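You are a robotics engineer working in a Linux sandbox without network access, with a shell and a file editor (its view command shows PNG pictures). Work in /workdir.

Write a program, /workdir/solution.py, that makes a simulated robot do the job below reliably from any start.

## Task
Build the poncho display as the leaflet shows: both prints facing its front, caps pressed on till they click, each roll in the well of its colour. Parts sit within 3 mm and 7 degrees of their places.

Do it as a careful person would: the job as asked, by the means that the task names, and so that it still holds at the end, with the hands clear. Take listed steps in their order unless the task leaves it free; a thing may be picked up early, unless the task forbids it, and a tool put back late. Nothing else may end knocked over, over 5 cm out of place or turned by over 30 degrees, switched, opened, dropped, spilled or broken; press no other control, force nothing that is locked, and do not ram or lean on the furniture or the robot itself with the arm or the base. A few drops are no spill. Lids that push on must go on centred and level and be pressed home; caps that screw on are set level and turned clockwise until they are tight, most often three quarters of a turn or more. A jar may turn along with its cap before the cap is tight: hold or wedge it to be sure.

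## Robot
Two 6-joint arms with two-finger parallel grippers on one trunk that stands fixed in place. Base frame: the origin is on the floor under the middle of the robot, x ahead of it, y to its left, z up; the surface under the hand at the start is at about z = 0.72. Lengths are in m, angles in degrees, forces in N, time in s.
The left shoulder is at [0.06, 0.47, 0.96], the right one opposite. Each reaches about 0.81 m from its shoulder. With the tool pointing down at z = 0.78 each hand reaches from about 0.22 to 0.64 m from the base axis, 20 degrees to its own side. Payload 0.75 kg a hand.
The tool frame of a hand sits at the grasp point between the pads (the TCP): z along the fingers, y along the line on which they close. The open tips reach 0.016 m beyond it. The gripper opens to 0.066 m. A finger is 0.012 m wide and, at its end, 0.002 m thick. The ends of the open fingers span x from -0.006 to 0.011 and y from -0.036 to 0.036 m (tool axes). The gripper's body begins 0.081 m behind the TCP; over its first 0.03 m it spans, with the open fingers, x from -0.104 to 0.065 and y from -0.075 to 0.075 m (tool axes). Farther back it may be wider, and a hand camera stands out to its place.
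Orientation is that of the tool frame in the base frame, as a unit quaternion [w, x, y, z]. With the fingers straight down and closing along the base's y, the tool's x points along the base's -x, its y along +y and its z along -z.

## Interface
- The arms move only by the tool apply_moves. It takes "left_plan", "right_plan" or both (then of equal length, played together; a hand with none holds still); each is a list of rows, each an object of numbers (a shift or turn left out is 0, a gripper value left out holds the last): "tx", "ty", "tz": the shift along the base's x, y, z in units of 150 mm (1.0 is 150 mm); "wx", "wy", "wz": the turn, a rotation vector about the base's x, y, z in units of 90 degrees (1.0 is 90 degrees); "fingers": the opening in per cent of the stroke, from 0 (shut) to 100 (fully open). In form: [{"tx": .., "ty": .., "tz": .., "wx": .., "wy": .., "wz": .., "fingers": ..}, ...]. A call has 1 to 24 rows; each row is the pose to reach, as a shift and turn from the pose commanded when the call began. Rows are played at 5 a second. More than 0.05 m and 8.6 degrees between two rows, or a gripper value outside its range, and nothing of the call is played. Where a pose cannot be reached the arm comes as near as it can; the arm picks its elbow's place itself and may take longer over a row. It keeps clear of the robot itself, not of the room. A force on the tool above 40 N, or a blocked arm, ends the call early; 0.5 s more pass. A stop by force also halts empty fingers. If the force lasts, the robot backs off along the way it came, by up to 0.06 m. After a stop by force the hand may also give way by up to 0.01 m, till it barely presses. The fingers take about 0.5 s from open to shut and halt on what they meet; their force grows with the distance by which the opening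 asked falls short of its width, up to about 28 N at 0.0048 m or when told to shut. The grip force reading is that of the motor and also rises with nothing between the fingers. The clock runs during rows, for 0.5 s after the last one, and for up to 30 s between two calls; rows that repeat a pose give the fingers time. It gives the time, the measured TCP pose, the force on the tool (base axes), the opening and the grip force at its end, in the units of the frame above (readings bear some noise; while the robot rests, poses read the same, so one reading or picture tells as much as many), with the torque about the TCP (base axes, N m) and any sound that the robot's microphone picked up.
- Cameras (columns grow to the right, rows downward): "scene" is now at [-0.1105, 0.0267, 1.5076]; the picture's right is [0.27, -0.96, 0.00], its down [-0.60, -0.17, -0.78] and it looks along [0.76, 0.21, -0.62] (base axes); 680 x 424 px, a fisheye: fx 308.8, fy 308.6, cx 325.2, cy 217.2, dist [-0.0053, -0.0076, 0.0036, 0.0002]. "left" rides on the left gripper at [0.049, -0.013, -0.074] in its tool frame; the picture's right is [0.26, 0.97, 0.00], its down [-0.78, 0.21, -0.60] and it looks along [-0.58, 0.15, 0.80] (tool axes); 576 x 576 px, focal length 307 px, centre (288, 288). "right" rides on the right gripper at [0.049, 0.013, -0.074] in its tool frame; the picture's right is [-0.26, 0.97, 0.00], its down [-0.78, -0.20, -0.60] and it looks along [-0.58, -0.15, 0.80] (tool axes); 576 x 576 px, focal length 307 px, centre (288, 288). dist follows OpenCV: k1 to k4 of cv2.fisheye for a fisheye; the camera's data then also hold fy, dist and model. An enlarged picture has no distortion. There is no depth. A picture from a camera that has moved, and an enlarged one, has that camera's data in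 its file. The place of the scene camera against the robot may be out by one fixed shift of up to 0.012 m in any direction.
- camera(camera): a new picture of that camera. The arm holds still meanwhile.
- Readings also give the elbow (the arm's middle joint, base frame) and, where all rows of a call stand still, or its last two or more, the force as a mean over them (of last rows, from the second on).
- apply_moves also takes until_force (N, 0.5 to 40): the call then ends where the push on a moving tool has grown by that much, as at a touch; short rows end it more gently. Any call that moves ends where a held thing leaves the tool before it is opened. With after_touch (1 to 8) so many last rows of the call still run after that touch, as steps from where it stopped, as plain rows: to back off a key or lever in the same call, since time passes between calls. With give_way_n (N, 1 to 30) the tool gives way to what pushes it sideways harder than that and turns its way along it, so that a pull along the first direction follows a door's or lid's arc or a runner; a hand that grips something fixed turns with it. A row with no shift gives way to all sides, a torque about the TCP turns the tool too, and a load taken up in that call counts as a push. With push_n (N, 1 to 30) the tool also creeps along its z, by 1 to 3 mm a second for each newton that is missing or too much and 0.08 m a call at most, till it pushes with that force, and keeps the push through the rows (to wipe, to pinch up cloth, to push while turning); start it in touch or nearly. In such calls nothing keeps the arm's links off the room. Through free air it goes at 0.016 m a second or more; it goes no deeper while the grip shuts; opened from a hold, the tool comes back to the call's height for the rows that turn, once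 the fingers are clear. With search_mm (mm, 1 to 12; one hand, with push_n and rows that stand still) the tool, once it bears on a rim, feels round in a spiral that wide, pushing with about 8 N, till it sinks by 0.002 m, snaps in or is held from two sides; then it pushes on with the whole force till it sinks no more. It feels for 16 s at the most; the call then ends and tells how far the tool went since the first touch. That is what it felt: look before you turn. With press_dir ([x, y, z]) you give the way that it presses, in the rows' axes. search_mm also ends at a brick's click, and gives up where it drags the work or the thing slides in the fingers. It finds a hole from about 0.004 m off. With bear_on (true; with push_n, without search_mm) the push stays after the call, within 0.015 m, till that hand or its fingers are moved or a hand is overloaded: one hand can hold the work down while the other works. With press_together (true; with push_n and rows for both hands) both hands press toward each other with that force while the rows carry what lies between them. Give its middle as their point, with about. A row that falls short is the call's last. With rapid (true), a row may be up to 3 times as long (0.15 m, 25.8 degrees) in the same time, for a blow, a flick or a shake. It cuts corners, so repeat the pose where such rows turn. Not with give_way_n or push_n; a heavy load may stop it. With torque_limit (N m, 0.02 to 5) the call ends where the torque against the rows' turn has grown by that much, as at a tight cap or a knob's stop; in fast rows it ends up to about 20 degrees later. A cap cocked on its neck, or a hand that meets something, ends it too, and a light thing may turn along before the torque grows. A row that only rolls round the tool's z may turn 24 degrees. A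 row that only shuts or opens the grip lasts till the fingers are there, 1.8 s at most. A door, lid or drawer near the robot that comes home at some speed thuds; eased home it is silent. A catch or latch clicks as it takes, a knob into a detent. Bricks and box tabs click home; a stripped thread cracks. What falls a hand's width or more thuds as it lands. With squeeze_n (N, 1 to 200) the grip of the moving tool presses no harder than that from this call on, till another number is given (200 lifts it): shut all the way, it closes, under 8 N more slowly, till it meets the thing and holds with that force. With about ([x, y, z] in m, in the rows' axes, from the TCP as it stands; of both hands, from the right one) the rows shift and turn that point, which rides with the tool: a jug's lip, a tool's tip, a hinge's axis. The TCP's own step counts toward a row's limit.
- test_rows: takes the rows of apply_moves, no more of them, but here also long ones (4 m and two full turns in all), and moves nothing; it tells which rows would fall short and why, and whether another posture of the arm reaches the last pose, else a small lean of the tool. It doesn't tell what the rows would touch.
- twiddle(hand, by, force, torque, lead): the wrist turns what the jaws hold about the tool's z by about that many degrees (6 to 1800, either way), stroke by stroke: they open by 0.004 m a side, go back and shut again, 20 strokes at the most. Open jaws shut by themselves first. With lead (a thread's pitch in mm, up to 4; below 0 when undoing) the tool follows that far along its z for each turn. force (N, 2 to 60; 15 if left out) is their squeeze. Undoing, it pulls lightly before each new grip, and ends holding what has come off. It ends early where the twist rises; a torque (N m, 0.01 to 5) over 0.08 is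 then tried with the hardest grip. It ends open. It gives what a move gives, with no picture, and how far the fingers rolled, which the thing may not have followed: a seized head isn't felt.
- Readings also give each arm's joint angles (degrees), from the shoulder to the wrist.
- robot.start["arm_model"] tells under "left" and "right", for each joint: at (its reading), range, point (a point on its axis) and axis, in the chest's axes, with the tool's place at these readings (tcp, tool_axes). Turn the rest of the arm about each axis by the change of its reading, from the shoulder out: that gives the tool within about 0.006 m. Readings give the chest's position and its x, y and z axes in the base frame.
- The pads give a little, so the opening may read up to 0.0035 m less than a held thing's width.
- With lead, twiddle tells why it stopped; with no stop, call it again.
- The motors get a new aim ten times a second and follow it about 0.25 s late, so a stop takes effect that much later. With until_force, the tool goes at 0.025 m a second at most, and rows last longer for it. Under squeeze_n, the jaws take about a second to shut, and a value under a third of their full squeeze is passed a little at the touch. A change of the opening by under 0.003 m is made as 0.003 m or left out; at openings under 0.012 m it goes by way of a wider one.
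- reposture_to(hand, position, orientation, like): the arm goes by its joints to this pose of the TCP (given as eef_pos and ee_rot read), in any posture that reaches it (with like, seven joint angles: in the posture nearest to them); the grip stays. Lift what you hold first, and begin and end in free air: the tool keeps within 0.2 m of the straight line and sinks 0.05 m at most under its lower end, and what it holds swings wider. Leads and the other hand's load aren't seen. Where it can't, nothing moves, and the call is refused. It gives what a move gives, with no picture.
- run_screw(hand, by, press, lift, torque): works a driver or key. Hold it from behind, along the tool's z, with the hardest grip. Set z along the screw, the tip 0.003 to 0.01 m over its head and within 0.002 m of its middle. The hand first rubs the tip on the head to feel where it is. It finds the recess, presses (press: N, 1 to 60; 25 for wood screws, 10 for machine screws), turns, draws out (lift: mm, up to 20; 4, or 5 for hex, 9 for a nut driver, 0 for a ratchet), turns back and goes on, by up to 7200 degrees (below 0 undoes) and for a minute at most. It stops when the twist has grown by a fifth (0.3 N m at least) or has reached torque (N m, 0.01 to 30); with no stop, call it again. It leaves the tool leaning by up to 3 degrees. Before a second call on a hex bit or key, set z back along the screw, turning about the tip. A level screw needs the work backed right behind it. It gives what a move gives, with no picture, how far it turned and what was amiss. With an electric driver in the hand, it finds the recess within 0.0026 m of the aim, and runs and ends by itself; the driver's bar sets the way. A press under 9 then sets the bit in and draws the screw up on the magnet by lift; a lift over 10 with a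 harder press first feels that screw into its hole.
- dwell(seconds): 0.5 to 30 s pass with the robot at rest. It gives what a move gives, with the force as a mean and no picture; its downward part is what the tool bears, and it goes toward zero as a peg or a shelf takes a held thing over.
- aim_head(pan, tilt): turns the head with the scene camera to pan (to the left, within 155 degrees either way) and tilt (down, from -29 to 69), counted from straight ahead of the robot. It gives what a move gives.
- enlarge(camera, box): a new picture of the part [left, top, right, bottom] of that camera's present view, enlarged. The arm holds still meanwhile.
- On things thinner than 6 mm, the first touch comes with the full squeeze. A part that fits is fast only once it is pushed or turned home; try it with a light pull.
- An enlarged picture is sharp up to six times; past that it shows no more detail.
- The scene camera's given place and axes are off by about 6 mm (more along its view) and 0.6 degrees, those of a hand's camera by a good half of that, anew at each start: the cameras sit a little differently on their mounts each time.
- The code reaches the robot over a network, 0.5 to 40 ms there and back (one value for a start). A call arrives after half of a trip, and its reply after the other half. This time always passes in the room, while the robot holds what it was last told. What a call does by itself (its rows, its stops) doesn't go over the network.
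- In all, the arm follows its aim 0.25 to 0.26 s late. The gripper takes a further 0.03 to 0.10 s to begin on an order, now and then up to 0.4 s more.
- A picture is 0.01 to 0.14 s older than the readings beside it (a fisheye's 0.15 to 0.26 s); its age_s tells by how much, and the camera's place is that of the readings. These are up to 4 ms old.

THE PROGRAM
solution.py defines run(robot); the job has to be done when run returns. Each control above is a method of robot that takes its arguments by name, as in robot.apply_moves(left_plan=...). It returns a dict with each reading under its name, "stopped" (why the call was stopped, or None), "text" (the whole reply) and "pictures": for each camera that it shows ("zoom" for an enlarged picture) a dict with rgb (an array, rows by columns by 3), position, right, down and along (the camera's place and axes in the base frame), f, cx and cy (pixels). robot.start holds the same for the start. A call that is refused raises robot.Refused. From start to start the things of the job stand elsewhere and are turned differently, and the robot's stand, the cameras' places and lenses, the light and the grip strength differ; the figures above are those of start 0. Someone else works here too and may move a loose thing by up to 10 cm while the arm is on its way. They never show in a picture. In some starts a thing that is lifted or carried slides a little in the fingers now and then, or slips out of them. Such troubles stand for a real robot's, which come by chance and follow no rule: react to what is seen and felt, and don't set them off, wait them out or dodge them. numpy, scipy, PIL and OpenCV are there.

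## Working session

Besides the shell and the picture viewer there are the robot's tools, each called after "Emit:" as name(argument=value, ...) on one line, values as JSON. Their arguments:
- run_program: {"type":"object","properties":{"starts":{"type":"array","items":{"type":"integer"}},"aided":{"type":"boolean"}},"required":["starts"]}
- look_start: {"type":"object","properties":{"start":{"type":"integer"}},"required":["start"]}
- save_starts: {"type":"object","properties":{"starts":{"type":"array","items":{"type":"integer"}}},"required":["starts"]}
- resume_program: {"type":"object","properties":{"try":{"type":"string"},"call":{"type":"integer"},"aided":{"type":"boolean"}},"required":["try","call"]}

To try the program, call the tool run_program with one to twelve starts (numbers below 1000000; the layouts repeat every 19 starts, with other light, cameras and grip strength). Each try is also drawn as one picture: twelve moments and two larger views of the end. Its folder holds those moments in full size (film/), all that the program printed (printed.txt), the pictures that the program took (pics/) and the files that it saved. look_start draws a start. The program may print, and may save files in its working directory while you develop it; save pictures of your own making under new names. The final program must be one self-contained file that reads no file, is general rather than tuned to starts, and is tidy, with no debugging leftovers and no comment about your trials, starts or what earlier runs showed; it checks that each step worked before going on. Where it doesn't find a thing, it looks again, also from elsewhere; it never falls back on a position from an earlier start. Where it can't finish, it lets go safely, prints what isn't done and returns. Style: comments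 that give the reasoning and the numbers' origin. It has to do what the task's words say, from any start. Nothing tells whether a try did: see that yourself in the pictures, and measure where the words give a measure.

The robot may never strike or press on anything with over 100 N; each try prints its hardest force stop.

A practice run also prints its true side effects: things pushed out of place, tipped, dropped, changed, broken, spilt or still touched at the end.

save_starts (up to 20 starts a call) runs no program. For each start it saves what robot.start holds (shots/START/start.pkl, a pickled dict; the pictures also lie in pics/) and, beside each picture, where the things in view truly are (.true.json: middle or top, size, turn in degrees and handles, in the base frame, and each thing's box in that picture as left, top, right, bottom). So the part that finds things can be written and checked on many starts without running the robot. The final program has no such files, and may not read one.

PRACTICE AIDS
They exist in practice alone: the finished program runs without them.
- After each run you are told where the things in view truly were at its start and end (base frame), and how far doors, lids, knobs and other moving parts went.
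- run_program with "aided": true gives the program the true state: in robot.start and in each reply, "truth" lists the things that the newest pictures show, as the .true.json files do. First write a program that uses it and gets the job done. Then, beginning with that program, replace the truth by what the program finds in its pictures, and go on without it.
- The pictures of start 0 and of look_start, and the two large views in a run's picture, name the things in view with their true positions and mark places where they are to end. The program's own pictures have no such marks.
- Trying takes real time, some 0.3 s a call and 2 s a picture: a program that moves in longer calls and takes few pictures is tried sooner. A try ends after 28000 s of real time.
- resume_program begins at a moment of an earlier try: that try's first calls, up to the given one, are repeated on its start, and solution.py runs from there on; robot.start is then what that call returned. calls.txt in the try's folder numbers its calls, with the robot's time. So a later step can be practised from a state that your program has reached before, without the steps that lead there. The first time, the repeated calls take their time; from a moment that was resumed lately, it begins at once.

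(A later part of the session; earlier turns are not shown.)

View /workdir/runs/030_start297/film.png

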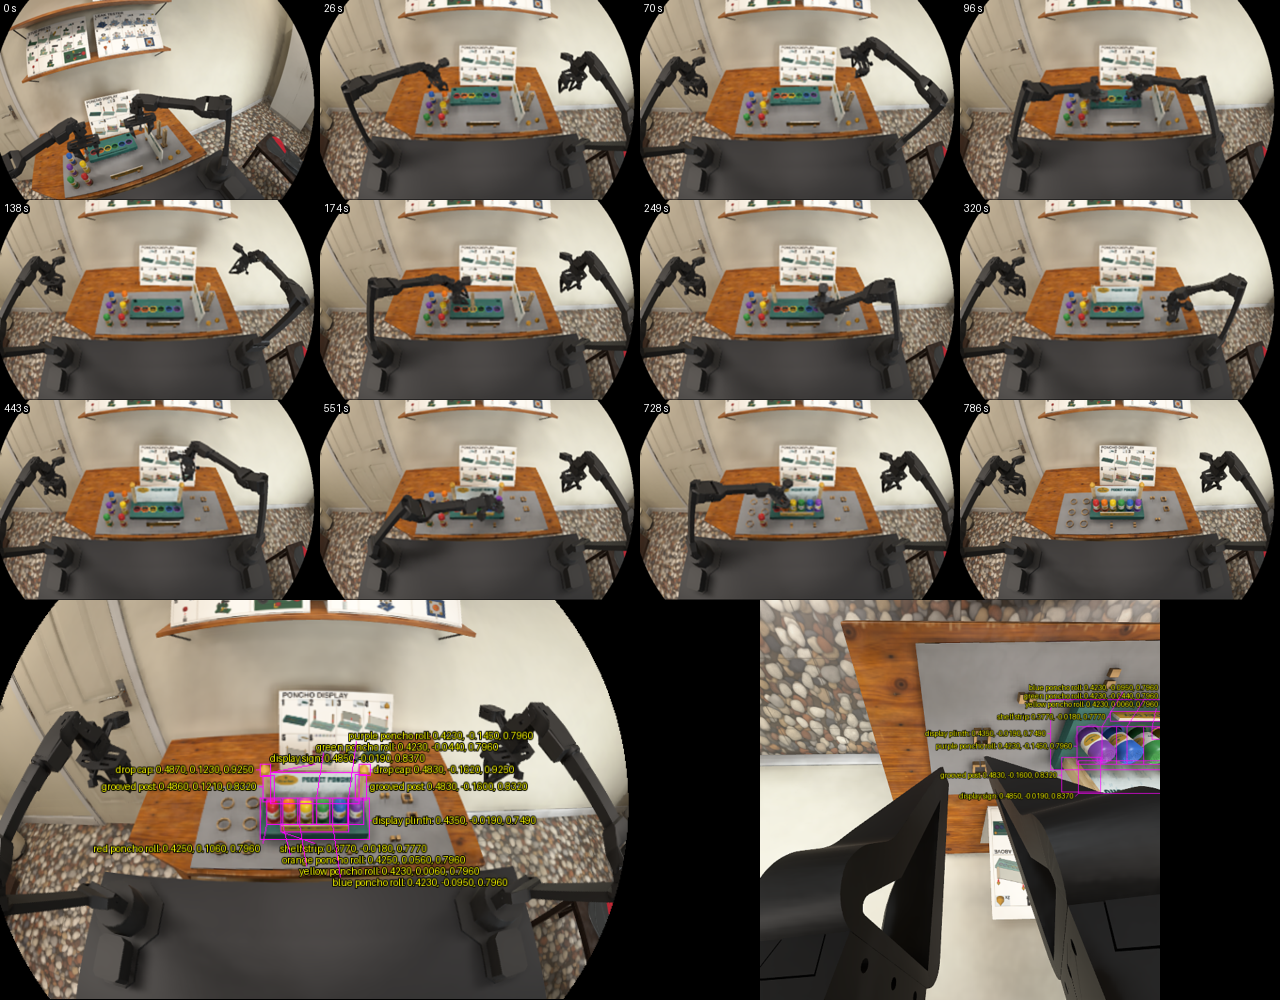

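```bash
cd /workdir && cmp solution.py runs/030_start300/solution.py && echo same && grep -n -i "click" solution.py | head -30; echo ---; grep -n -i -E "truth|open\(|pickle|imwrite|\.save|debug|TODO|XXX|start [0-9]|trial|earlier run|run 0|layout" solution.py; echo ---; grep -n "print(" solution.py; echo ---; grep -n "^import\|^from" solution.py; python3 -m pyflakes solution.py 2>&1 | head; sed -n 1,40p solution.py
```

```text
same
2299:UNCLICKED = 0.0015  # a cap that has found the peg rests this far above its seat
2412:            if self.height_over(cap, over(0)) < 0.0055 or self.has_clicked():
2413:                return self.let_go(cap, post.world() @ spot @ shift(z=UNCLICKED), post)
2416:    def has_clicked(self):
2417:        return any(word in arm.heard for arm in self.scene.arms for word in ('snap', 'click'))
2443:        # It clicks a millimetre short of its seat. Fingers that sink by 8 mm have slid off the cone.
2444:        while force < (15 if self.has_clicked() else 22) and arm.tool.world()[2, 3] > tool[2, 3] - 0.008:
2585:        if not self.has_clicked():
2587:            raise Trouble('the cap does not click')
---
738:        before = self.saved()
1015:# How far from the truth a search leaves a part; it tells nothing about height and tilt.
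1169:        views, before, tried = sorted(views, key=counts.get, reverse=True), self.belief.saved(), []
1180:            tried.append((sum(evidence) - handicap, sum(evidence), self.belief.saved()))
1273:        shape, middle, before = part.shape, part.shape.coloured.mean(0, keepdims=True), self.belief.saved()
---
1230:    def turn_to_print(self, view, part):
1289:                turned = self.turn_to_print(view, part) if shape in PLATES else 0
2637:                print(f'{task.__name__}: {trouble}')
2673:        print('Not in place: ' + ', '.join(undone) if undone else 'The display is built.')
---
11:import itertools
12:from contextlib import contextmanager, suppress
13:from dataclasses import dataclass, field
14:from functools import cached_property, partial
16:import cv2
17:import numpy as np
18:from scipy.optimize import linear_sum_assignment
19:from scipy.sparse.csgraph import dijkstra
20:from scipy.spatial import ConvexHull
21:from scipy.spatial.transform import Rotation
python3.13: No module named pyflakes
"""Builds the poncho display in the leaflet's order: posts, sign, caps, strip, rolls.

The arms are soft and their readings are degrees off, while the fits have half a millimetre of
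play. So one Kalman filter holds the errors of the arms and cameras together with the poses of
all parts, and is fed by matching the parts' edges in the pictures. A planner picks hand and
grip for each part, and sets a part down for a new grip where no single grip will do.

Lengths are in metres. Poses are 4 x 4 matrices; a small change of pose is a twist, a shift
followed by a rotation vector. Angles are in radians, but for the turn_* helpers and leans.
"""
import itertools
from contextlib import contextmanager, suppress
from dataclasses import dataclass, field
from functools import cached_property, partial

import cv2
import numpy as np
from scipy.optimize import linear_sum_assignment
from scipy.sparse.csgraph import dijkstra
from scipy.spatial import ConvexHull
from scipy.spatial.transform import Rotation

MM = 0.001
DEG = np.pi / 180


class Trouble(Exception):
    """A step did not work out; the text says what was seen or felt."""


# ---------------------------------------------------------------------------------- poses

def spin(vector):
    vector = np.asarray(vector, float)
    return Rotation.from_rotvec(vector.reshape(-1, 3)).as_matrix().reshape(vector.shape + (3,))


def pose(rotation, place):
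    rotation, place = np.asarray(rotation, float), np.asarray(place, float)
    result = np.zeros(np.broadcast_shapes(rotation.shape[:-2], place.shape[:-1]) + (4, 4))
```

```bash
cd /workdir && awk '/def fit_cap/,/def fit_strip/' solution.py | head -120; awk '/def press/,/^    def [a-oq-z]/' solution.py | head -90; tail -75 solution.py
```

```text
    def fit_cap(self, socket):
        plinth, post = self.scene.plinth, self.posts_in_order()[socket]
        top = post.world() @ PEG
        cap = self.nearest(self.scene.caps, top[:3, 3])

        def on_peg():
            return self.sits(cap, inverse(plinth.world()) @ post.world() @ PEG, above=0.006)

        if not on_peg():
            seat = self.bring(cap, Berth(top @ ALL_ROUND, top[2, 3] + PEG_HIGH + 0.014))
            self.forget_sounds()
            self.set_on_peg(cap, post, PEG @ inverse(top) @ seat)
        if not on_peg():
            raise Trouble('the cap does not sit on the peg')
        self.press_on(cap)
        if not self.has_clicked():
            cap.lose()
            raise Trouble('the cap does not click')
        self.forget_sounds()
        cap.put(post.world() @ PEG, WOBBLED, post)
        self.seats[cap] = self.seats[post] @ PEG

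    def fit_strip(self):
def presses():
    """Tool poses in a cap's frame in which the ends of both fingers bear on its cone."""
    (wide, low), (narrow, high) = CAP_OUTLINE[1:3]
    flank, leans = (wide - narrow) / (high - low), np.array([0, 10, 20, 30] * 2)
    # A pad cuts the cone in a hyperbola; the finger's end touches that where their slopes agree.
    slope = flank * np.tan(leans * DEG)
    x = -ASTRIDE / 2 * slope / np.sqrt(1 - slope ** 2)
    z = low + (wide - np.hypot(x, ASTRIDE / 2)) / flank
    return shift(x, 0, z) @ attitude(0, leans, np.arange(8) > 3) @ shift(-0.0025, 0, -TIP), (leans / 15) ** 2


ASTRIDE = 0.018     # the jaws' opening for pressing on a cap's cone
UNCLICKED = 0.0015  # a cap that has found the peg rests this far above its seat
DOWN = np.array([0, 0, -1.0])


class Fitter(Handler):
    """Puts held parts into their holes and onto their pegs."""

    def tucks_for(self, part, rim):
    def press_on(self, cap):
        """Presses a cap home. That takes some 12 N, about what would slide it through a grip."""
        (tools, liking), choices = presses(), []
        berth = Berth(cap.world() @ ALL_ROUND, cap.world()[2, 3] + 0.025, kind='rest')
        for arm in self.scene.arms:
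            poses = berth.seats[:, None] @ tools
            way = np.abs(arm.joints_for(poses) - arm.joints.true()).max(-1)
            costs = self.planner.costs(arm, cap, berth, tools) + liking + way
            choices.append((costs.min(), arm, poses.reshape(-1, 4, 4)[costs.argmin()]))
        cost, arm, tool = min(choices, key=lambda choice: choice[0])
        if np.isinf(cost):
            raise Trouble('no hand can press on the cap')
        self.travel(arm, arm.joints_for(tool @ shift(z=-BACK)), CAP.opening)
        views = self.views_of(arm, cap.corners())
        self.locate([cap.parent] if cap.parent else [], views)
        self.check(cap, views, WOBBLED)
        tool = shift(*(cap.world() - berth.seats[0])[:3, 3]) @ tool
        arm.glide([shift(z=0.015) @ tool], opening=ASTRIDE)
        arm.glide([tool], 0.15, free=False)
        goal, force = arm.joints_for(tool), 0
        # It clicks a millimetre short of its seat. Fingers that sink by 8 mm have slid off the cone.
        while force < (15 if self.has_clicked() else 22) and arm.tool.world()[2, 3] > tool[2, 3] - 0.008:
            arm.run([goal] * 3, forces=np.outer(force + np.arange(1, 4), DOWN))
            force += 3
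        # The jaws open as the push ends, or the robot would take the cap for a thing that it has lost.
        with suppress(Trouble):
            arm.run([goal] * 3, ASTRIDE + 0.004, np.outer((0.5 * force, 0.15 * force, 0), DOWN))
        arm.glide([shift(z=0.035) @ tool], 0.3, CAP.opening, free=False)


# --------------------------------------------------------------------------------- the job

# Seats in the plinth's frame; the grooves face each other. PEG is a cap's seat in a post's frame.
POST_SEATS = [shift(*socket) @ turn_z(180 * k) for k, socket in enumerate(SOCKETS)]
SIGN_SEAT = shift(y=SOCKETS[0][1], z=SOCKETS[0][2] + GROOVE_FLOOR)
STRIP_SEAT, ROLL_SEATS = shift(*SLOT), [shift(*well) for well in WELLS]
PEG = shift(PEG_X, 0, POST_HIGH)


class Job(Fitter):
    """The leaflet's steps. Each starts from how things are, so that it can simply be tried again."""

    def __init__(self, robot):
        super().__init__(robot)
        self.seats = {}             # of the parts that are in place, in the plinth's frame
        self.slides, self.rolls = 0, []

    def nearest(self, parts, place):
            side = SIDE[arm.hand] if arm else 1
            return side, side * (self.scene.plinth.world() @ seat)[1, 3]

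        return sorted(range(len(WELLS)), key=rank)

    def stages(self):
        """Lists of tasks; those of one list may be done in any order, but all before the next list."""
        yield [(self.survey,)]
        yield [(self.read_wells,)]
        yield [(self.calibrate, arm) for arm in self.scene.arms]
        yield [(self.place_plinth,)]
        # Posts and caps lie to the right; their far places are filled first.
        order = 1 if self.scene.plinth.world()[1, 0] < 0 else -1
        yield [(self.fit_post, socket) for socket in range(2)[::order]]
        yield [(self.fit_sign,)]
        yield [(self.fit_cap, socket) for socket in range(2)[::order]]
        yield [(self.fit_strip,)]
        # With the strip gone from the board, the plinth may come nearer still.
        self.slides = 0
        yield [(self.place_plinth,)]
        yield [(self.fit_roll, well) for well in self.order_of_wells()]

    def attempt(self, task, *arguments):
        """Tries a task up to six times, each time after a look at how things are now."""
        for tries in range(6):
            try:
                if self.scene.stands:
                    self.audit()
                if tries in (2, 4):
                    # A new grip may do better; a plate, though, would fall over when let go.
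                    self.free_hands(but=[self.scene.sign, self.scene.strip])
                task(*arguments)
                return True
            except (Trouble, ValueError, self.scene.robot.Refused) as trouble:
                print(f'{task.__name__}: {trouble}')
                self.back_out()
        return False

    def withdraw(self):
        self.free_hands()
        for arm in self.scene.arms:
            self.park(arm)

    def inspect(self):
        """Looks at the finished display, as far as the head sees it."""
        view = self.scene.view(np.vstack([part.corners() for part in (self.scene.plinth, *self.seats)]))
        self.locate([self.scene.plinth], [view])
        for part, seat in list(self.seats.items()):
            if self.sight(part, [view], WOBBLED) < 0 and self.sight(part, doubt=WOBBLED) < 0 or not self.sits(part, seat):
                del self.seats[part]

    def work_through(self, stage):
        """A task that fails gets a second turn after the others, which may have made room for it."""
        for _ in range(2):
            pending = []
            for task in stage:
                if not self.attempt(*task):
                    pending.append(task)
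                    if not self.scene.stands or not self.attempt(self.withdraw):
                        return False
            stage = pending
        return not stage

    def build(self):
        for stage in self.stages():
            if not self.work_through(stage):
                break
        if self.scene.stands and self.attempt(self.withdraw):
            self.attempt(self.inspect)
        undone = [part.name for part in self.scene.parts[1:] if part not in self.seats]
        print('Not in place: ' + ', '.join(undone) if undone else 'The display is built.')


def run(robot):
    Job(robot).build()
```

Emit:
run_program(starts=[305,309,311,313,314,317,320,318,308,322,315,307], aided=false)

```text
start 305: the program ran to its end; ended at 768 s after 464 calls; force stops 0; side effects: none; picture: runs/031_start305/film.png
truly, at the start (base frame, m): display plinth middle [0.522, 0.04, 0.749], turned -91.0 degrees; display sign middle [0.452, -0.176, 0.797], turned 179.0 degrees; shelf strip middle [0.335, 0.046, 0.749], turned -91.0 degrees; grooved post middle [0.525, -0.257, 0.812], turned 179.0 degrees; grooved post middle [0.44, -0.256, 0.812], turned 179.0 degrees; red poncho roll middle [0.353, 0.285, 0.776], turned -91.0 degrees; orange poncho roll middle [0.533, 0.283, 0.776], turned -91.0 degrees; yellow poncho roll middle [0.443, 0.284, 0.776], turned -91.0 degrees; green poncho roll middle [0.354, 0.375, 0.776], turned -91.0 degrees; blue poncho roll middle [0.534, 0.373, 0.776], turned -91.0 degrees; purple poncho roll middle [0.444, 0.374, 0.776], turned -91.0 degrees; drop cap middle [0.355, -0.231, 0.746], turned -108.0 degrees; drop cap middle [0.345, -0.31, 0.746], turned 89.0 degrees; grey parts board middle [0.45, 0.044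, 0.733], turned -91.0 degrees
truly, at the end (base frame, m): display plinth middle [0.445, 0.025, 0.749], turned -90.0 degrees; display sign middle [0.495, 0.027, 0.837], turned -89.0 degrees; shelf strip middle [0.387, 0.025, 0.777], turned -90.0 degrees; grooved post middle [0.494, 0.166, 0.832], turned -90.0 degrees; grooved post middle [0.496, -0.114, 0.832], turned 90.0 degrees; red poncho roll middle [0.433, 0.15, 0.796], turned 119.0 degrees; orange poncho roll middle [0.433, 0.099, 0.796], turned -16.0 degrees; yellow poncho roll middle [0.433, 0.049, 0.796], turned -46.0 degrees; green poncho roll middle [0.434, 0.0, 0.796], turned 14.0 degrees; blue poncho roll middle [0.435, -0.05, 0.796], turned -46.0 degrees; purple poncho roll middle [0.435, -0.101, 0.796], turned -30.0 degrees; drop cap middle [0.494, 0.168, 0.924], turned -124.0 degrees; drop cap middle [0.496, -0.117, 0.925], turned 29.0 degrees
The display is built.

start 309: the program ran to its end; ended at 820 s after 470 calls; force stops 0; side effects: none; picture: runs/031_start309/film.png
truly, at the start (base frame, m): display plinth middle [0.439, -0.01, 0.749], turned -90.0 degrees; display sign middle [0.395, -0.23, 0.797], turned -180.0 degrees; shelf strip middle [0.274, -0.011, 0.749], turned -90.0 degrees; grooved post middle [0.471, -0.31, 0.812], turned -180.0 degrees; grooved post middle [0.386, -0.31, 0.812], turned -180.0 degrees; red poncho roll middle [0.287, 0.229, 0.776], turned -90.0 degrees; orange poncho roll middle [0.467, 0.23, 0.776], turned -90.0 degrees; yellow poncho roll middle [0.377, 0.23, 0.776], turned -90.0 degrees; green poncho roll middle [0.287, 0.319, 0.776], turned -90.0 degrees; blue poncho roll middle [0.467, 0.32, 0.776], turned -90.0 degrees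; purple poncho roll middle [0.377, 0.32, 0.776], turned -90.0 degrees; drop cap middle [0.291, -0.296, 0.746], turned 90.0 degrees; drop cap middle [0.291, -0.366, 0.746], turned 90.0 degrees; grey parts board middle [0.389, -0.01, 0.733], turned -90.0 degrees; poncho display leaflet middle [0.724, 0.029, 0.853], turned -87.0 degrees
truly, at the end (base frame, m): display plinth middle [0.439, -0.01, 0.749], turned -90.0 degrees; display sign middle [0.489, -0.01, 0.837], turned -90.0 degrees; shelf strip middle [0.381, -0.009, 0.777], turned -90.0 degrees; grooved post middle [0.489, 0.13, 0.832], turned -90.0 degrees; grooved post middle [0.488, -0.151, 0.832], turned 90.0 degrees; red poncho roll middle [0.428, 0.114, 0.796], turned -30.0 degrees; orange poncho roll middle [0.428, 0.064, 0.796], turned 15.0 degrees; yellow poncho roll middle [0.428, 0.014, 0.796], turned 135.0 degrees; green poncho roll middle [0.428, -0.036, 0.796], turned -15.0 degrees; blue poncho roll middle [0.428, -0.086, 0.796], turned -15.0 degrees; purple poncho roll middle [0.428, -0.136, 0.796], turned -30.0 degrees; drop cap middle [0.489, 0.131, 0.925], turned -180.0 degrees; drop cap middle [0.488, -0.153, 0.924], turned 15.0 degrees
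fit_post: the post does not go in
The display is built.

start 311: the program ran to its end; ended at 764 s after 477 calls; force stops 0; side effects: none; picture: runs/031_start311/film.png
truly, at the start (base frame, m): display plinth middle [0.486, 0.116, 0.749], turned -60.0 degrees; display sign middle [0.444, -0.127, 0.797], turned 180.0 degrees; shelf strip middle [0.325, 0.093, 0.749], turned -90.0 degrees; grooved post middle [0.519, -0.207, 0.812], turned 180.0 degrees; grooved post middle [0.434, -0.207, 0.812], turned 180.0 degrees; red poncho roll middle [0.341, 0.333, 0.776], turned -90.0 degrees; orange poncho roll middle [0.521, 0.333, 0.776], turned -90.0 degrees; yellow poncho roll middle [0.431, 0.333, 0.776], turned -90.0 degrees; green poncho roll middle [0.341, 0.423, 0.776], turned -90.0 degrees; blue poncho roll middle [0.521, 0.423, 0.776], turned -90.0 degrees; purple poncho roll middle [0.431, 0.423, 0.776], turned -90.0 degrees; drop cap middle [0.347, -0.164, 0.746], turned 73.0 degrees; drop cap middle [0.338, -0.262, 0.746], turned 90.0 degrees; grey parts board middle [0.44, 0.093, 0.733], turned -90.0 degrees
truly, at the end (base frame, m): display plinth middle [0.44, 0.075, 0.749], turned -87.0 degrees; display sign middle [0.49, 0.078, 0.837], turned -87.0 degrees; shelf strip middle [0.383, 0.073, 0.777], turned -87.0 degrees; grooved post middle [0.484, 0.217, 0.832], turned -87.0 degrees; grooved post middle [0.496, -0.063, 0.832], turned 93.0 degrees; red poncho roll middle [0.423, 0.199, 0.796], turned 122.0 degrees; orange poncho roll middle [0.426, 0.148, 0.796], turned -57.0 degrees; yellow poncho roll middle [0.428, 0.099, 0.796], turned -42.0 degrees; green poncho roll middle [0.429, 0.049, 0.796], turned 2.0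 degrees; blue poncho roll middle [0.433, -0.002, 0.796], turned 2.0 degrees; purple poncho roll middle [0.435, -0.051, 0.796], turned -27.0 degrees; drop cap middle [0.483, 0.219, 0.924], turned 30.0 degrees; drop cap middle [0.496, -0.065, 0.924], turned -57.0 degrees
The display is built.

start 313: the program ran to its end; ended at 725 s after 432 calls; force stops 0; side effects: none; picture: runs/031_start313/film.png
truly, at the start (base frame, m): display plinth middle [0.446, 0.01, 0.749], turned -91.0 degrees; display sign middle [0.396, -0.209, 0.797], turned 179.0 degrees; shelf strip middle [0.281, 0.014, 0.749], turned -91.0 degrees; grooved post middle [0.469, -0.29, 0.812], turned 179.0 degrees; grooved post middle [0.384, -0.288, 0.812], turned 179.0 degrees; red poncho roll middle [0.301, 0.254, 0.776], turned -91.0 degrees; orange poncho roll middle [0.481, 0.25, 0.776], turned -91.0 degrees; yellow poncho roll middle [0.391, 0.252, 0.776], turned -91.0 degrees; green poncho roll middle [0.303, 0.344, 0.776], turned -91.0 degrees; blue poncho roll middle [0.483, 0.34, 0.776], turned -91.0 degrees; purple poncho roll middle [0.393, 0.342, 0.776], turned -91.0 degrees; drop cap middle [0.298, -0.264, 0.746], turned 138.0 degrees; drop cap middle [0.288, -0.341, 0.746], turned 89.0 degrees; grey parts board middle [0.396, 0.012, 0.733], turned -91.0 degrees
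truly, at the end (base frame, m): display plinth middle [0.447, 0.01, 0.749], turned -92.0 degrees; display sign middle [0.498, 0.009, 0.837], turned -92.0 degrees; shelf strip middle [0.39, 0.011, 0.777], turned -92.0 degrees; grooved post middle [0.501, 0.148, 0.832], turned -92.0 degrees; grooved post middle [0.493, -0.132, 0.832], turned 87.0 degrees; red poncho roll middle [0.44, 0.134, 0.796], turned -34.0 degrees; orange poncho roll middle [0.439, 0.084, 0.796], turned -3.0 degrees; yellow poncho roll middle [0.437, 0.035, 0.796], turned 146.0 degrees; green poncho roll middle [0.436, -0.015, 0.796], turned 16.0 degrees; blue poncho roll middle [0.434, -0.066, 0.796], turned -18.0 degrees; purple poncho roll middle [0.432, -0.116, 0.796], turned -33.0 degrees; drop cap middle [0.501, 0.15, 0.924], turned 1.0 degrees; drop cap middle [0.493, -0.134, 0.924], turned -4.0 degrees
The display is built.

start 314: the program ran to its end; ended at 721 s after 418 calls; force stops 0; side effects: none; picture: runs/031_start314/film.png
truly, at the start (base frame, m): display plinth middle [0.419, 0.04, 0.749], turned -90.0 degrees; display sign middle [0.396, -0.165, 0.797], turned 179.0 degrees; shelf strip middle [0.28, 0.057, 0.749], turned -91.0 degrees; grooved post middle [0.469, -0.247, 0.812], turned 179.0 degrees; grooved post middle [0.384, -0.245, 0.812], turned 179.0 degrees; red poncho roll middle [0.301, 0.297, 0.776], turned -91.0 degrees; orange poncho roll middle [0.481, 0.293, 0.776], turned -91.0 degrees; yellow poncho roll middle [0.391, 0.295, 0.776], turned -91.0 degrees; green poncho roll middle [0.303, 0.387, 0.776], turned -91.0 degrees; blue poncho roll middle [0.482, 0.383, 0.776], turned -91.0 degrees; purple poncho roll middle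 [0.392, 0.385, 0.776], turned -91.0 degrees; drop cap middle [0.284, -0.219, 0.746], turned -54.0 degrees; drop cap middle [0.288, -0.298, 0.746], turned 89.0 degrees; grey parts board middle [0.395, 0.055, 0.733], turned -91.0 degrees
truly, at the end (base frame, m): display plinth middle [0.42, 0.04, 0.749], turned -91.0 degrees; display sign middle [0.47, 0.04, 0.837], turned -91.0 degrees; shelf strip middle [0.362, 0.04, 0.777], turned -91.0 degrees; grooved post middle [0.471, 0.18, 0.832], turned -91.0 degrees; grooved post middle [0.468, -0.1, 0.832], turned 89.0 degrees; red poncho roll middle [0.41, 0.164, 0.796], turned -31.0 degrees; orange poncho roll middle [0.409, 0.114, 0.796], turned -47.0 degrees; yellow poncho roll middle [0.409, 0.064, 0.796], turned 148.0 degrees; green poncho roll middle [0.408, 0.014, 0.796], turned -2.0 degrees; blue poncho roll middle [0.408, -0.036, 0.796], turned -17.0 degrees; purple poncho roll middle [0.407, -0.085, 0.796], turned -32.0 degrees; drop cap middle [0.471, 0.182, 0.925], turned 156.0 degrees; drop cap middle [0.468, -0.102, 0.924], turned 10.0 degrees
The display is built.

start 317: the program ran to its end; ended at 843 s after 487 calls; force stops 0; side effects: none; picture: runs/031_start317/film.png
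truly, at the start (base frame, m): display plinth middle [0.454, -0.01, 0.749], turned -91.0 degrees; display sign middle [0.406, -0.23, 0.797], turned 179.0 degrees; shelf strip middle [0.289, -0.008, 0.749], turned -91.0 degrees; grooved post middle [0.479, -0.311, 0.812], turned 179.0 degrees; grooved post middle [0.394, -0.31, 0.812], turned 179.0 degrees; red poncho roll middle [0.308, 0.232, 0.776], turned -91.0 degrees; orange poncho roll middle [0.488, 0.229, 0.776], turned -91.0 degrees; yellow poncho roll middle [0.398, 0.23, 0.776], turned -91.0 degrees; green poncho roll middle [0.309, 0.322, 0.776], turned -91.0 degrees; blue poncho roll middle [0.489, 0.319, 0.776], turned -91.0 degrees; purple poncho roll middle [0.399, 0.32, 0.776], turned -91.0 degrees; drop cap middle [0.3, -0.293, 0.746], turned 89.0 degrees; drop cap middle [0.291, -0.34, 0.746], turned 8.0 degrees; grey parts board middle [0.404, -0.01, 0.733], turned -91.0 degrees; poncho display leaflet middle [0.728, -0.01, 0.853], turned -92.0 degrees
truly, at the end (base frame, m): display plinth middle [0.455, -0.011, 0.749], turned -91.0 degrees; display sign middle [0.505, -0.011, 0.837], turned -91.0 degrees; shelf strip middle [0.397, -0.009, 0.777], turned -91.0 degrees; grooved post middle [0.507, 0.129, 0.832], turned -91.0 degrees; grooved post middle [0.502, -0.152, 0.832], turned 89.0 degrees; red poncho roll middle [0.446, 0.114, 0.796], turned -32.0 degrees; orange poncho roll middle [0.445, 0.063, 0.796], turned -1.0 degrees; yellow poncho roll middle [0.444, 0.014, 0.796], turned 128.0 degrees; green poncho roll middle [0.443, -0.036, 0.796], turned -17.0 degrees; blue poncho roll middle [0.442, -0.086, 0.796], turned 14.0 degrees; purple poncho roll middle [0.441, -0.135, 0.796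], turned -177.0 degrees; drop cap middle [0.508, 0.131, 0.924], turned 133.0 degrees; drop cap middle [0.502, -0.154, 0.924], turned -76.0 degrees
fit_roll: stopped in row 5 (left hand): the held thing left the tool; the commanded pose is now the measured one
The display is built.

start 320: the program ran to its end; ended at 802 s after 474 calls; force stops 0; side effects: none; picture: runs/031_start320/film.png
truly, at the start (base frame, m): display plinth middle [0.504, 0.016, 0.749], turned -92.0 degrees; display sign middle [0.452, -0.202, 0.797], turned 178.0 degrees; shelf strip middle [0.339, 0.022, 0.749], turned -92.0 degrees; grooved post middle [0.524, -0.285, 0.812], turned 178.0 degrees; grooved post middle [0.439, -0.282, 0.812], turned 178.0 degrees; red poncho roll middle [0.363, 0.261, 0.776], turned -92.0 degrees; orange poncho roll middle [0.543, 0.255, 0.776], turned -92.0 degrees; yellow poncho roll middle [0.453, 0.258, 0.776], turned -92.0 degrees; green poncho roll middle [0.366, 0.351, 0.776], turned -92.0 degrees; blue poncho roll middle [0.546, 0.345, 0.776], turned -92.0 degrees; purple poncho roll middle [0.456, 0.348, 0.776], turned -92.0 degrees; drop cap middle [0.345, -0.264, 0.746], turned 88.0 degrees; drop cap middle [0.342, -0.334, 0.746], turned 88.0 degrees; grey parts board middle [0.454, 0.018, 0.733], turned -92.0 degrees
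truly, at the end (base frame, m): display plinth middle [0.446, 0.002, 0.749], turned -92.0 degrees; display sign middle [0.496, 0.001, 0.837], turned -92.0 degrees; shelf strip middle [0.388, 0.004, 0.777], turned -92.0 degrees; grooved post middle [0.501, 0.14, 0.832], turned -92.0 degrees; grooved post middle [0.49, -0.14, 0.832], turned 88.0 degrees; red poncho roll middle [0.439, 0.127, 0.796], turned -34.0 degrees; orange poncho roll middle [0.437, 0.077, 0.796], turned -34.0 degrees; yellow poncho roll middle [0.436, 0.028, 0.796], turned -49.0 degrees; green poncho roll middle [0.433, -0.022, 0.796], turned 11.0 degrees; blue poncho roll middle [0.431, -0.073, 0.796], turned -64.0 degrees; purple poncho roll middle [0.429, -0.123, 0.796], turned -34.0 degrees; drop cap middle [0.501, 0.142, 0.924], turned 175.0 degrees; drop cap middle [0.49, -0.142, 0.925], turned 25.0 degrees
fit_cap: stopped in row 4 (right hand): the held thing left the tool; the commanded pose is now the measured one
The display is built.

start 318: the program ran to its end; ended at 2039 s after 1136 calls; force stops 0; side effects: display purple on the floor; picture: runs/031_start318/film.png
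truly, at the start (base frame, m): display plinth middle [0.567, 0.033, 0.749], turned 70.0 degrees; display sign middle [0.509, -0.172, 0.797], turned -180.0 degrees; shelf strip middle [0.389, 0.048, 0.749], turned -90.0 degrees; grooved post middle [0.584, -0.252, 0.812], turned -180.0 degrees; grooved post middle [0.499, -0.252, 0.812], turned -180.0 degrees; red poncho roll middle [0.404, 0.288, 0.776], turned -90.0 degrees; orange poncho roll middle [0.584, 0.288, 0.776], turned -90.0 degrees; yellow poncho roll middle [0.494, 0.288, 0.776], turned -90.0 degrees; green poncho roll middle [0.403, 0.378, 0.776], turned -90.0 degrees; blue poncho roll middle [0.583, 0.378, 0.776], turned -90.0 degrees; purple poncho roll middle [0.493, 0.378, 0.776], turned -90.0 degrees; drop cap middle [0.39, -0.221, 0.746], turned -77.0 degrees; drop cap middle [0.39, -0.287, 0.746], turned -46.0 degrees; grey parts board middle [0.504, 0.048, 0.733], turned -90.0 degrees
truly, at the end (base frame, m): display plinth middle [0.5, 0.028, 0.749], turned 90.0 degrees; display sign middle [0.45, 0.028, 0.837], turned 90.0 degrees; shelf strip middle [0.558, 0.027, 0.777], turned 90.0 degrees; grooved post middle [0.451, -0.112, 0.832], turned 90.0 degrees; grooved post middle [0.45, 0.168, 0.832], turned -90.0 degrees; red poncho roll middle [0.513, -0.097, 0.796], turned -150.0 degrees; orange poncho roll middle [0.513, -0.046, 0.796], turned -71.0 degrees; yellow poncho roll middle [0.513, 0.002, 0.796], turned 152.0 degrees; green poncho roll middle [0.512, 0.052, 0.796], turned 120.0 degrees; blue poncho roll middle [0.513, 0.103, 0.796], turned -120.0 degrees; purple poncho roll middle [-0.023, 0.276, 0.019], turned 82.0 degrees; drop cap middle [0.45, 0.169, 0.925], turned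 13.0 degrees; drop cap middle [0.451, -0.114, 0.924], turned -135.0 degrees
fit_post: the post has slid in the fingers
fit_sign: the sign has slid in the fingers
fit_strip: the strip has slid in the fingers
fit_roll: stopped in row 6 (left hand): the held thing left the tool; the commanded pose is now the measured one
fit_roll: the purple roll is nowhere to be seen
fit_roll: the purple roll is nowhere to be seen
fit_roll: the purple roll is nowhere to be seen
fit_roll: the purple roll is nowhere to be seen
fit_roll: the purple roll is nowhere to be seen
fit_roll: the purple roll is nowhere to be seen
fit_roll: the purple roll is nowhere to be seen
fit_roll: the purple roll is nowhere to be seen
fit_roll: the purple roll is nowhere to be seen
fit_roll: the purple roll is nowhere to be seen
fit_roll: the purple roll is nowhere to be seen
Not in place: purple roll

start 308: the program ran to its end; ended at 802 s after 490 calls; force stops 0; side effects: none; picture: runs/031_start308/film.png
truly, at the start (base frame, m): display plinth middle [0.543, -0.042, 0.749], turned -90.0 degrees; display sign middle [0.499, -0.262, 0.797], turned -180.0 degrees; shelf strip middle [0.378, -0.043, 0.749], turned -90.0 degrees; grooved post middle [0.575, -0.342, 0.812], turned -180.0 degrees; grooved post middle [0.49, -0.342, 0.812], turned -180.0 degrees; red poncho roll middle [0.392, 0.197, 0.776], turned -90.0 degrees; orange poncho roll middle [0.572, 0.198, 0.776], turned -90.0 degrees; yellow poncho roll middle [0.482, 0.198, 0.776], turned -90.0 degrees; green poncho roll middle [0.391, 0.287, 0.776], turned -90.0 degrees; blue poncho roll middle [0.571, 0.288, 0.776], turned -90.0 degrees; purple poncho roll middle [0.481, 0.288, 0.776], turned -90.0 degrees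; drop cap middle [0.394, -0.327, 0.746], turned 90.0 degrees; drop cap middle [0.395, -0.397, 0.746], turned 90.0 degrees; grey parts board middle [0.493, -0.042, 0.733], turned -90.0 degrees
truly, at the end (base frame, m): display plinth middle [0.488, -0.012, 0.749], turned -89.0 degrees; display sign middle [0.538, -0.011, 0.837], turned -89.0 degrees; shelf strip middle [0.431, -0.011, 0.777], turned -89.0 degrees; grooved post middle [0.537, 0.129, 0.832], turned -89.0 degrees; grooved post middle [0.54, -0.151, 0.832], turned 91.0 degrees; red poncho roll middle [0.474, 0.112, 0.796], turned -44.0 degrees; orange poncho roll middle [0.476, 0.062, 0.796], turned -73.0 degrees; yellow poncho roll middle [0.477, 0.013, 0.796], turned -58.0 degrees; green poncho roll middle [0.477, -0.038, 0.796], turned 1.0 degrees; blue poncho roll middle [0.478, -0.088, 0.796], turned -73.0 degrees; purple poncho roll middle [0.479, -0.137, 0.796], turned -118.0 degrees; drop cap middle [0.537, 0.13, 0.925], turned -178.0 degrees; drop cap middle [0.54, -0.153, 0.924], turned 17.0 degrees
The display is built.

start 322: the program ran to its end; ended at 849 s after 523 calls; force stops 0; side effects: none; picture: runs/031_start322/film.png
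truly, at the start (base frame, m): display plinth middle [0.599, -0.076, 0.749], turned -94.0 degrees; display sign middle [0.493, -0.33, 0.797], turned -180.0 degrees; shelf strip middle [0.373, -0.11, 0.749], turned -90.0 degrees; grooved post middle [0.568, -0.41, 0.812], turned -180.0 degrees; grooved post middle [0.483, -0.41, 0.812], turned -180.0 degrees; red poncho roll middle [0.388, 0.13, 0.776], turned -90.0 degrees; orange poncho roll middle [0.568, 0.13, 0.776], turned -90.0 degrees; yellow poncho roll middle [0.478, 0.13, 0.776], turned -90.0 degrees; green poncho roll middle [0.388, 0.22, 0.776], turned -90.0 degrees; blue poncho roll middle [0.568, 0.22, 0.776], turned -90.0 degrees; purple poncho roll middle [0.478, 0.22, 0.776], turned -90.0 degrees; drop cap middle [0.388, -0.395, 0.746], turned 90.0 degrees; drop cap middle [0.386, -0.454, 0.746], turned 89.0 degrees; grey parts board middle [0.488, -0.11, 0.733], turned -90.0 degrees
truly, at the end (base frame, m): display plinth middle [0.479, -0.078, 0.749], turned -89.0 degrees; display sign middle [0.529, -0.077, 0.837], turned -89.0 degrees; shelf strip middle [0.421, -0.079, 0.777], turned -89.0 degrees; grooved post middle [0.527, 0.063, 0.832], turned -89.0 degrees; grooved post middle [0.532, -0.217, 0.832], turned 91.0 degrees; red poncho roll middle [0.465, 0.047, 0.796], turned -59.0 degrees; orange poncho roll middle [0.467, -0.004, 0.796], turned -74.0 degrees; yellow poncho roll middle [0.468, -0.053, 0.796], turned -44.0 degrees; green poncho roll middle [0.468, -0.104, 0.796], turned 16.0 degrees; blue poncho roll middle [0.469, -0.153, 0.796], turned -138.0 degrees; purple poncho roll middle [0.47, -0.202, 0.796], turned -76.0 degrees; drop cap middle [0.527, 0.065, 0.924], turned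 60.0 degrees; drop cap middle [0.532, -0.219, 0.924], turned 45.0 degrees
The display is built.

start 315: the program ran to its end; ended at 904 s after 542 calls; force stops 0; side effects: none; picture: runs/031_start315/film.png
truly, at the start (base frame, m): display plinth middle [0.479, 0.024, 0.749], turned 73.0 degrees; display sign middle [0.453, -0.218, 0.797], turned 179.0 degrees; shelf strip middle [0.335, 0.003, 0.749], turned -91.0 degrees; grooved post middle [0.527, -0.299, 0.812], turned 179.0 degrees; grooved post middle [0.442, -0.298, 0.812], turned 179.0 degrees; red poncho roll middle [0.353, 0.243, 0.776], turned -91.0 degrees; orange poncho roll middle [0.533, 0.241, 0.776], turned -91.0 degrees; yellow poncho roll middle [0.443, 0.242, 0.776], turned -91.0 degrees; green poncho roll middle [0.354, 0.333, 0.776], turned -91.0 degrees; blue poncho roll middle [0.534, 0.331, 0.776], turned -91.0 degrees; purple poncho roll middle [0.444, 0.332, 0.776], turned -91.0 degrees; drop cap middle [0.35, -0.256, 0.746], turned 104.0 degrees; drop cap middle [0.347, -0.352, 0.746], turned 89.0 degrees; grey parts board middle [0.45, 0.002, 0.733], turned -91.0 degrees
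truly, at the end (base frame, m): display plinth middle [0.468, -0.002, 0.749], turned 91.0 degrees; display sign middle [0.418, -0.003, 0.837], turned 91.0 degrees; shelf strip middle [0.526, 0.0, 0.777], turned 91.0 degrees; grooved post middle [0.42, -0.143, 0.832], turned 90.0 degrees; grooved post middle [0.416, 0.137, 0.832], turned -87.0 degrees; red poncho roll middle [0.483, -0.126, 0.796], turned -60.0 degrees; orange poncho roll middle [0.482, -0.076, 0.796], turned -75.0 degrees; yellow poncho roll middle [0.48, -0.026, 0.796], turned -29.0 degrees; green poncho roll middle [0.479, 0.022, 0.796], turned 124.0 degrees; blue poncho roll middle [0.479, 0.073, 0.796], turned -120.0 degrees; purple poncho roll middle [0.478, 0.123, 0.796], turned -104.0 degrees; drop cap middle [0.415, 0.139, 0.925], turned 138.0 degrees; drop cap middle [0.42, -0.145, 0.925], turned 14.0 degrees
The display is built.

start 307: the program ran to its end; ended at 967 s after 567 calls; force stops 0; side effects: none; picture: runs/031_start307/film.png
truly, at the start (base frame, m): display plinth middle [0.487, 0.055, 0.749], turned 75.0 degrees; display sign middle [0.452, -0.18, 0.797], turned 178.0 degrees; shelf strip middle [0.339, 0.043, 0.749], turned -92.0 degrees; grooved post middle [0.525, -0.263, 0.812], turned 178.0 degrees; grooved post middle [0.44, -0.26, 0.812], turned 178.0 degrees; red poncho roll middle [0.362, 0.283, 0.776], turned -92.0 degrees; orange poncho roll middle [0.542, 0.277, 0.776], turned -92.0 degrees; yellow poncho roll middle [0.452, 0.28, 0.776], turned -92.0 degrees; green poncho roll middle [0.365, 0.373, 0.776], turned -92.0 degrees; blue poncho roll middle [0.545, 0.367, 0.776], turned -92.0 degrees; purple poncho roll middle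 [0.455, 0.37, 0.776], turned -92.0 degrees; drop cap middle [0.365, -0.218, 0.746], turned -81.0 degrees; drop cap middle [0.343, -0.312, 0.746], turned 88.0 degrees; grey parts board middle [0.454, 0.04, 0.733], turned -92.0 degrees
truly, at the end (base frame, m): display plinth middle [0.449, 0.019, 0.749], turned 89.0 degrees; display sign middle [0.4, 0.019, 0.837], turned 89.0 degrees; shelf strip middle [0.508, 0.018, 0.777], turned 89.0 degrees; grooved post middle [0.397, -0.12, 0.832], turned 89.0 degrees; grooved post middle [0.403, 0.159, 0.832], turned -91.0 degrees; red poncho roll middle [0.459, -0.106, 0.796], turned -32.0 degrees; orange poncho roll middle [0.459, -0.056, 0.796], turned -123.0 degrees; yellow poncho roll middle [0.46, -0.006, 0.796], turned 71.0 degrees; green poncho roll middle [0.463, 0.043, 0.796], turned 117.0 degrees; blue poncho roll middle [0.463, 0.093, 0.796], turned -127.0 degrees; purple poncho roll middle [0.465, 0.143, 0.796], turned -108.0 degrees; drop cap middle [0.403, 0.162, 0.925], turned 149.0 degrees; drop cap middle [0.396, -0.122, 0.925], turned 12.0 degrees
fit_cap: stopped in row 4 (right hand): the held thing left the tool; the commanded pose is now the measured one
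The display is built.
```

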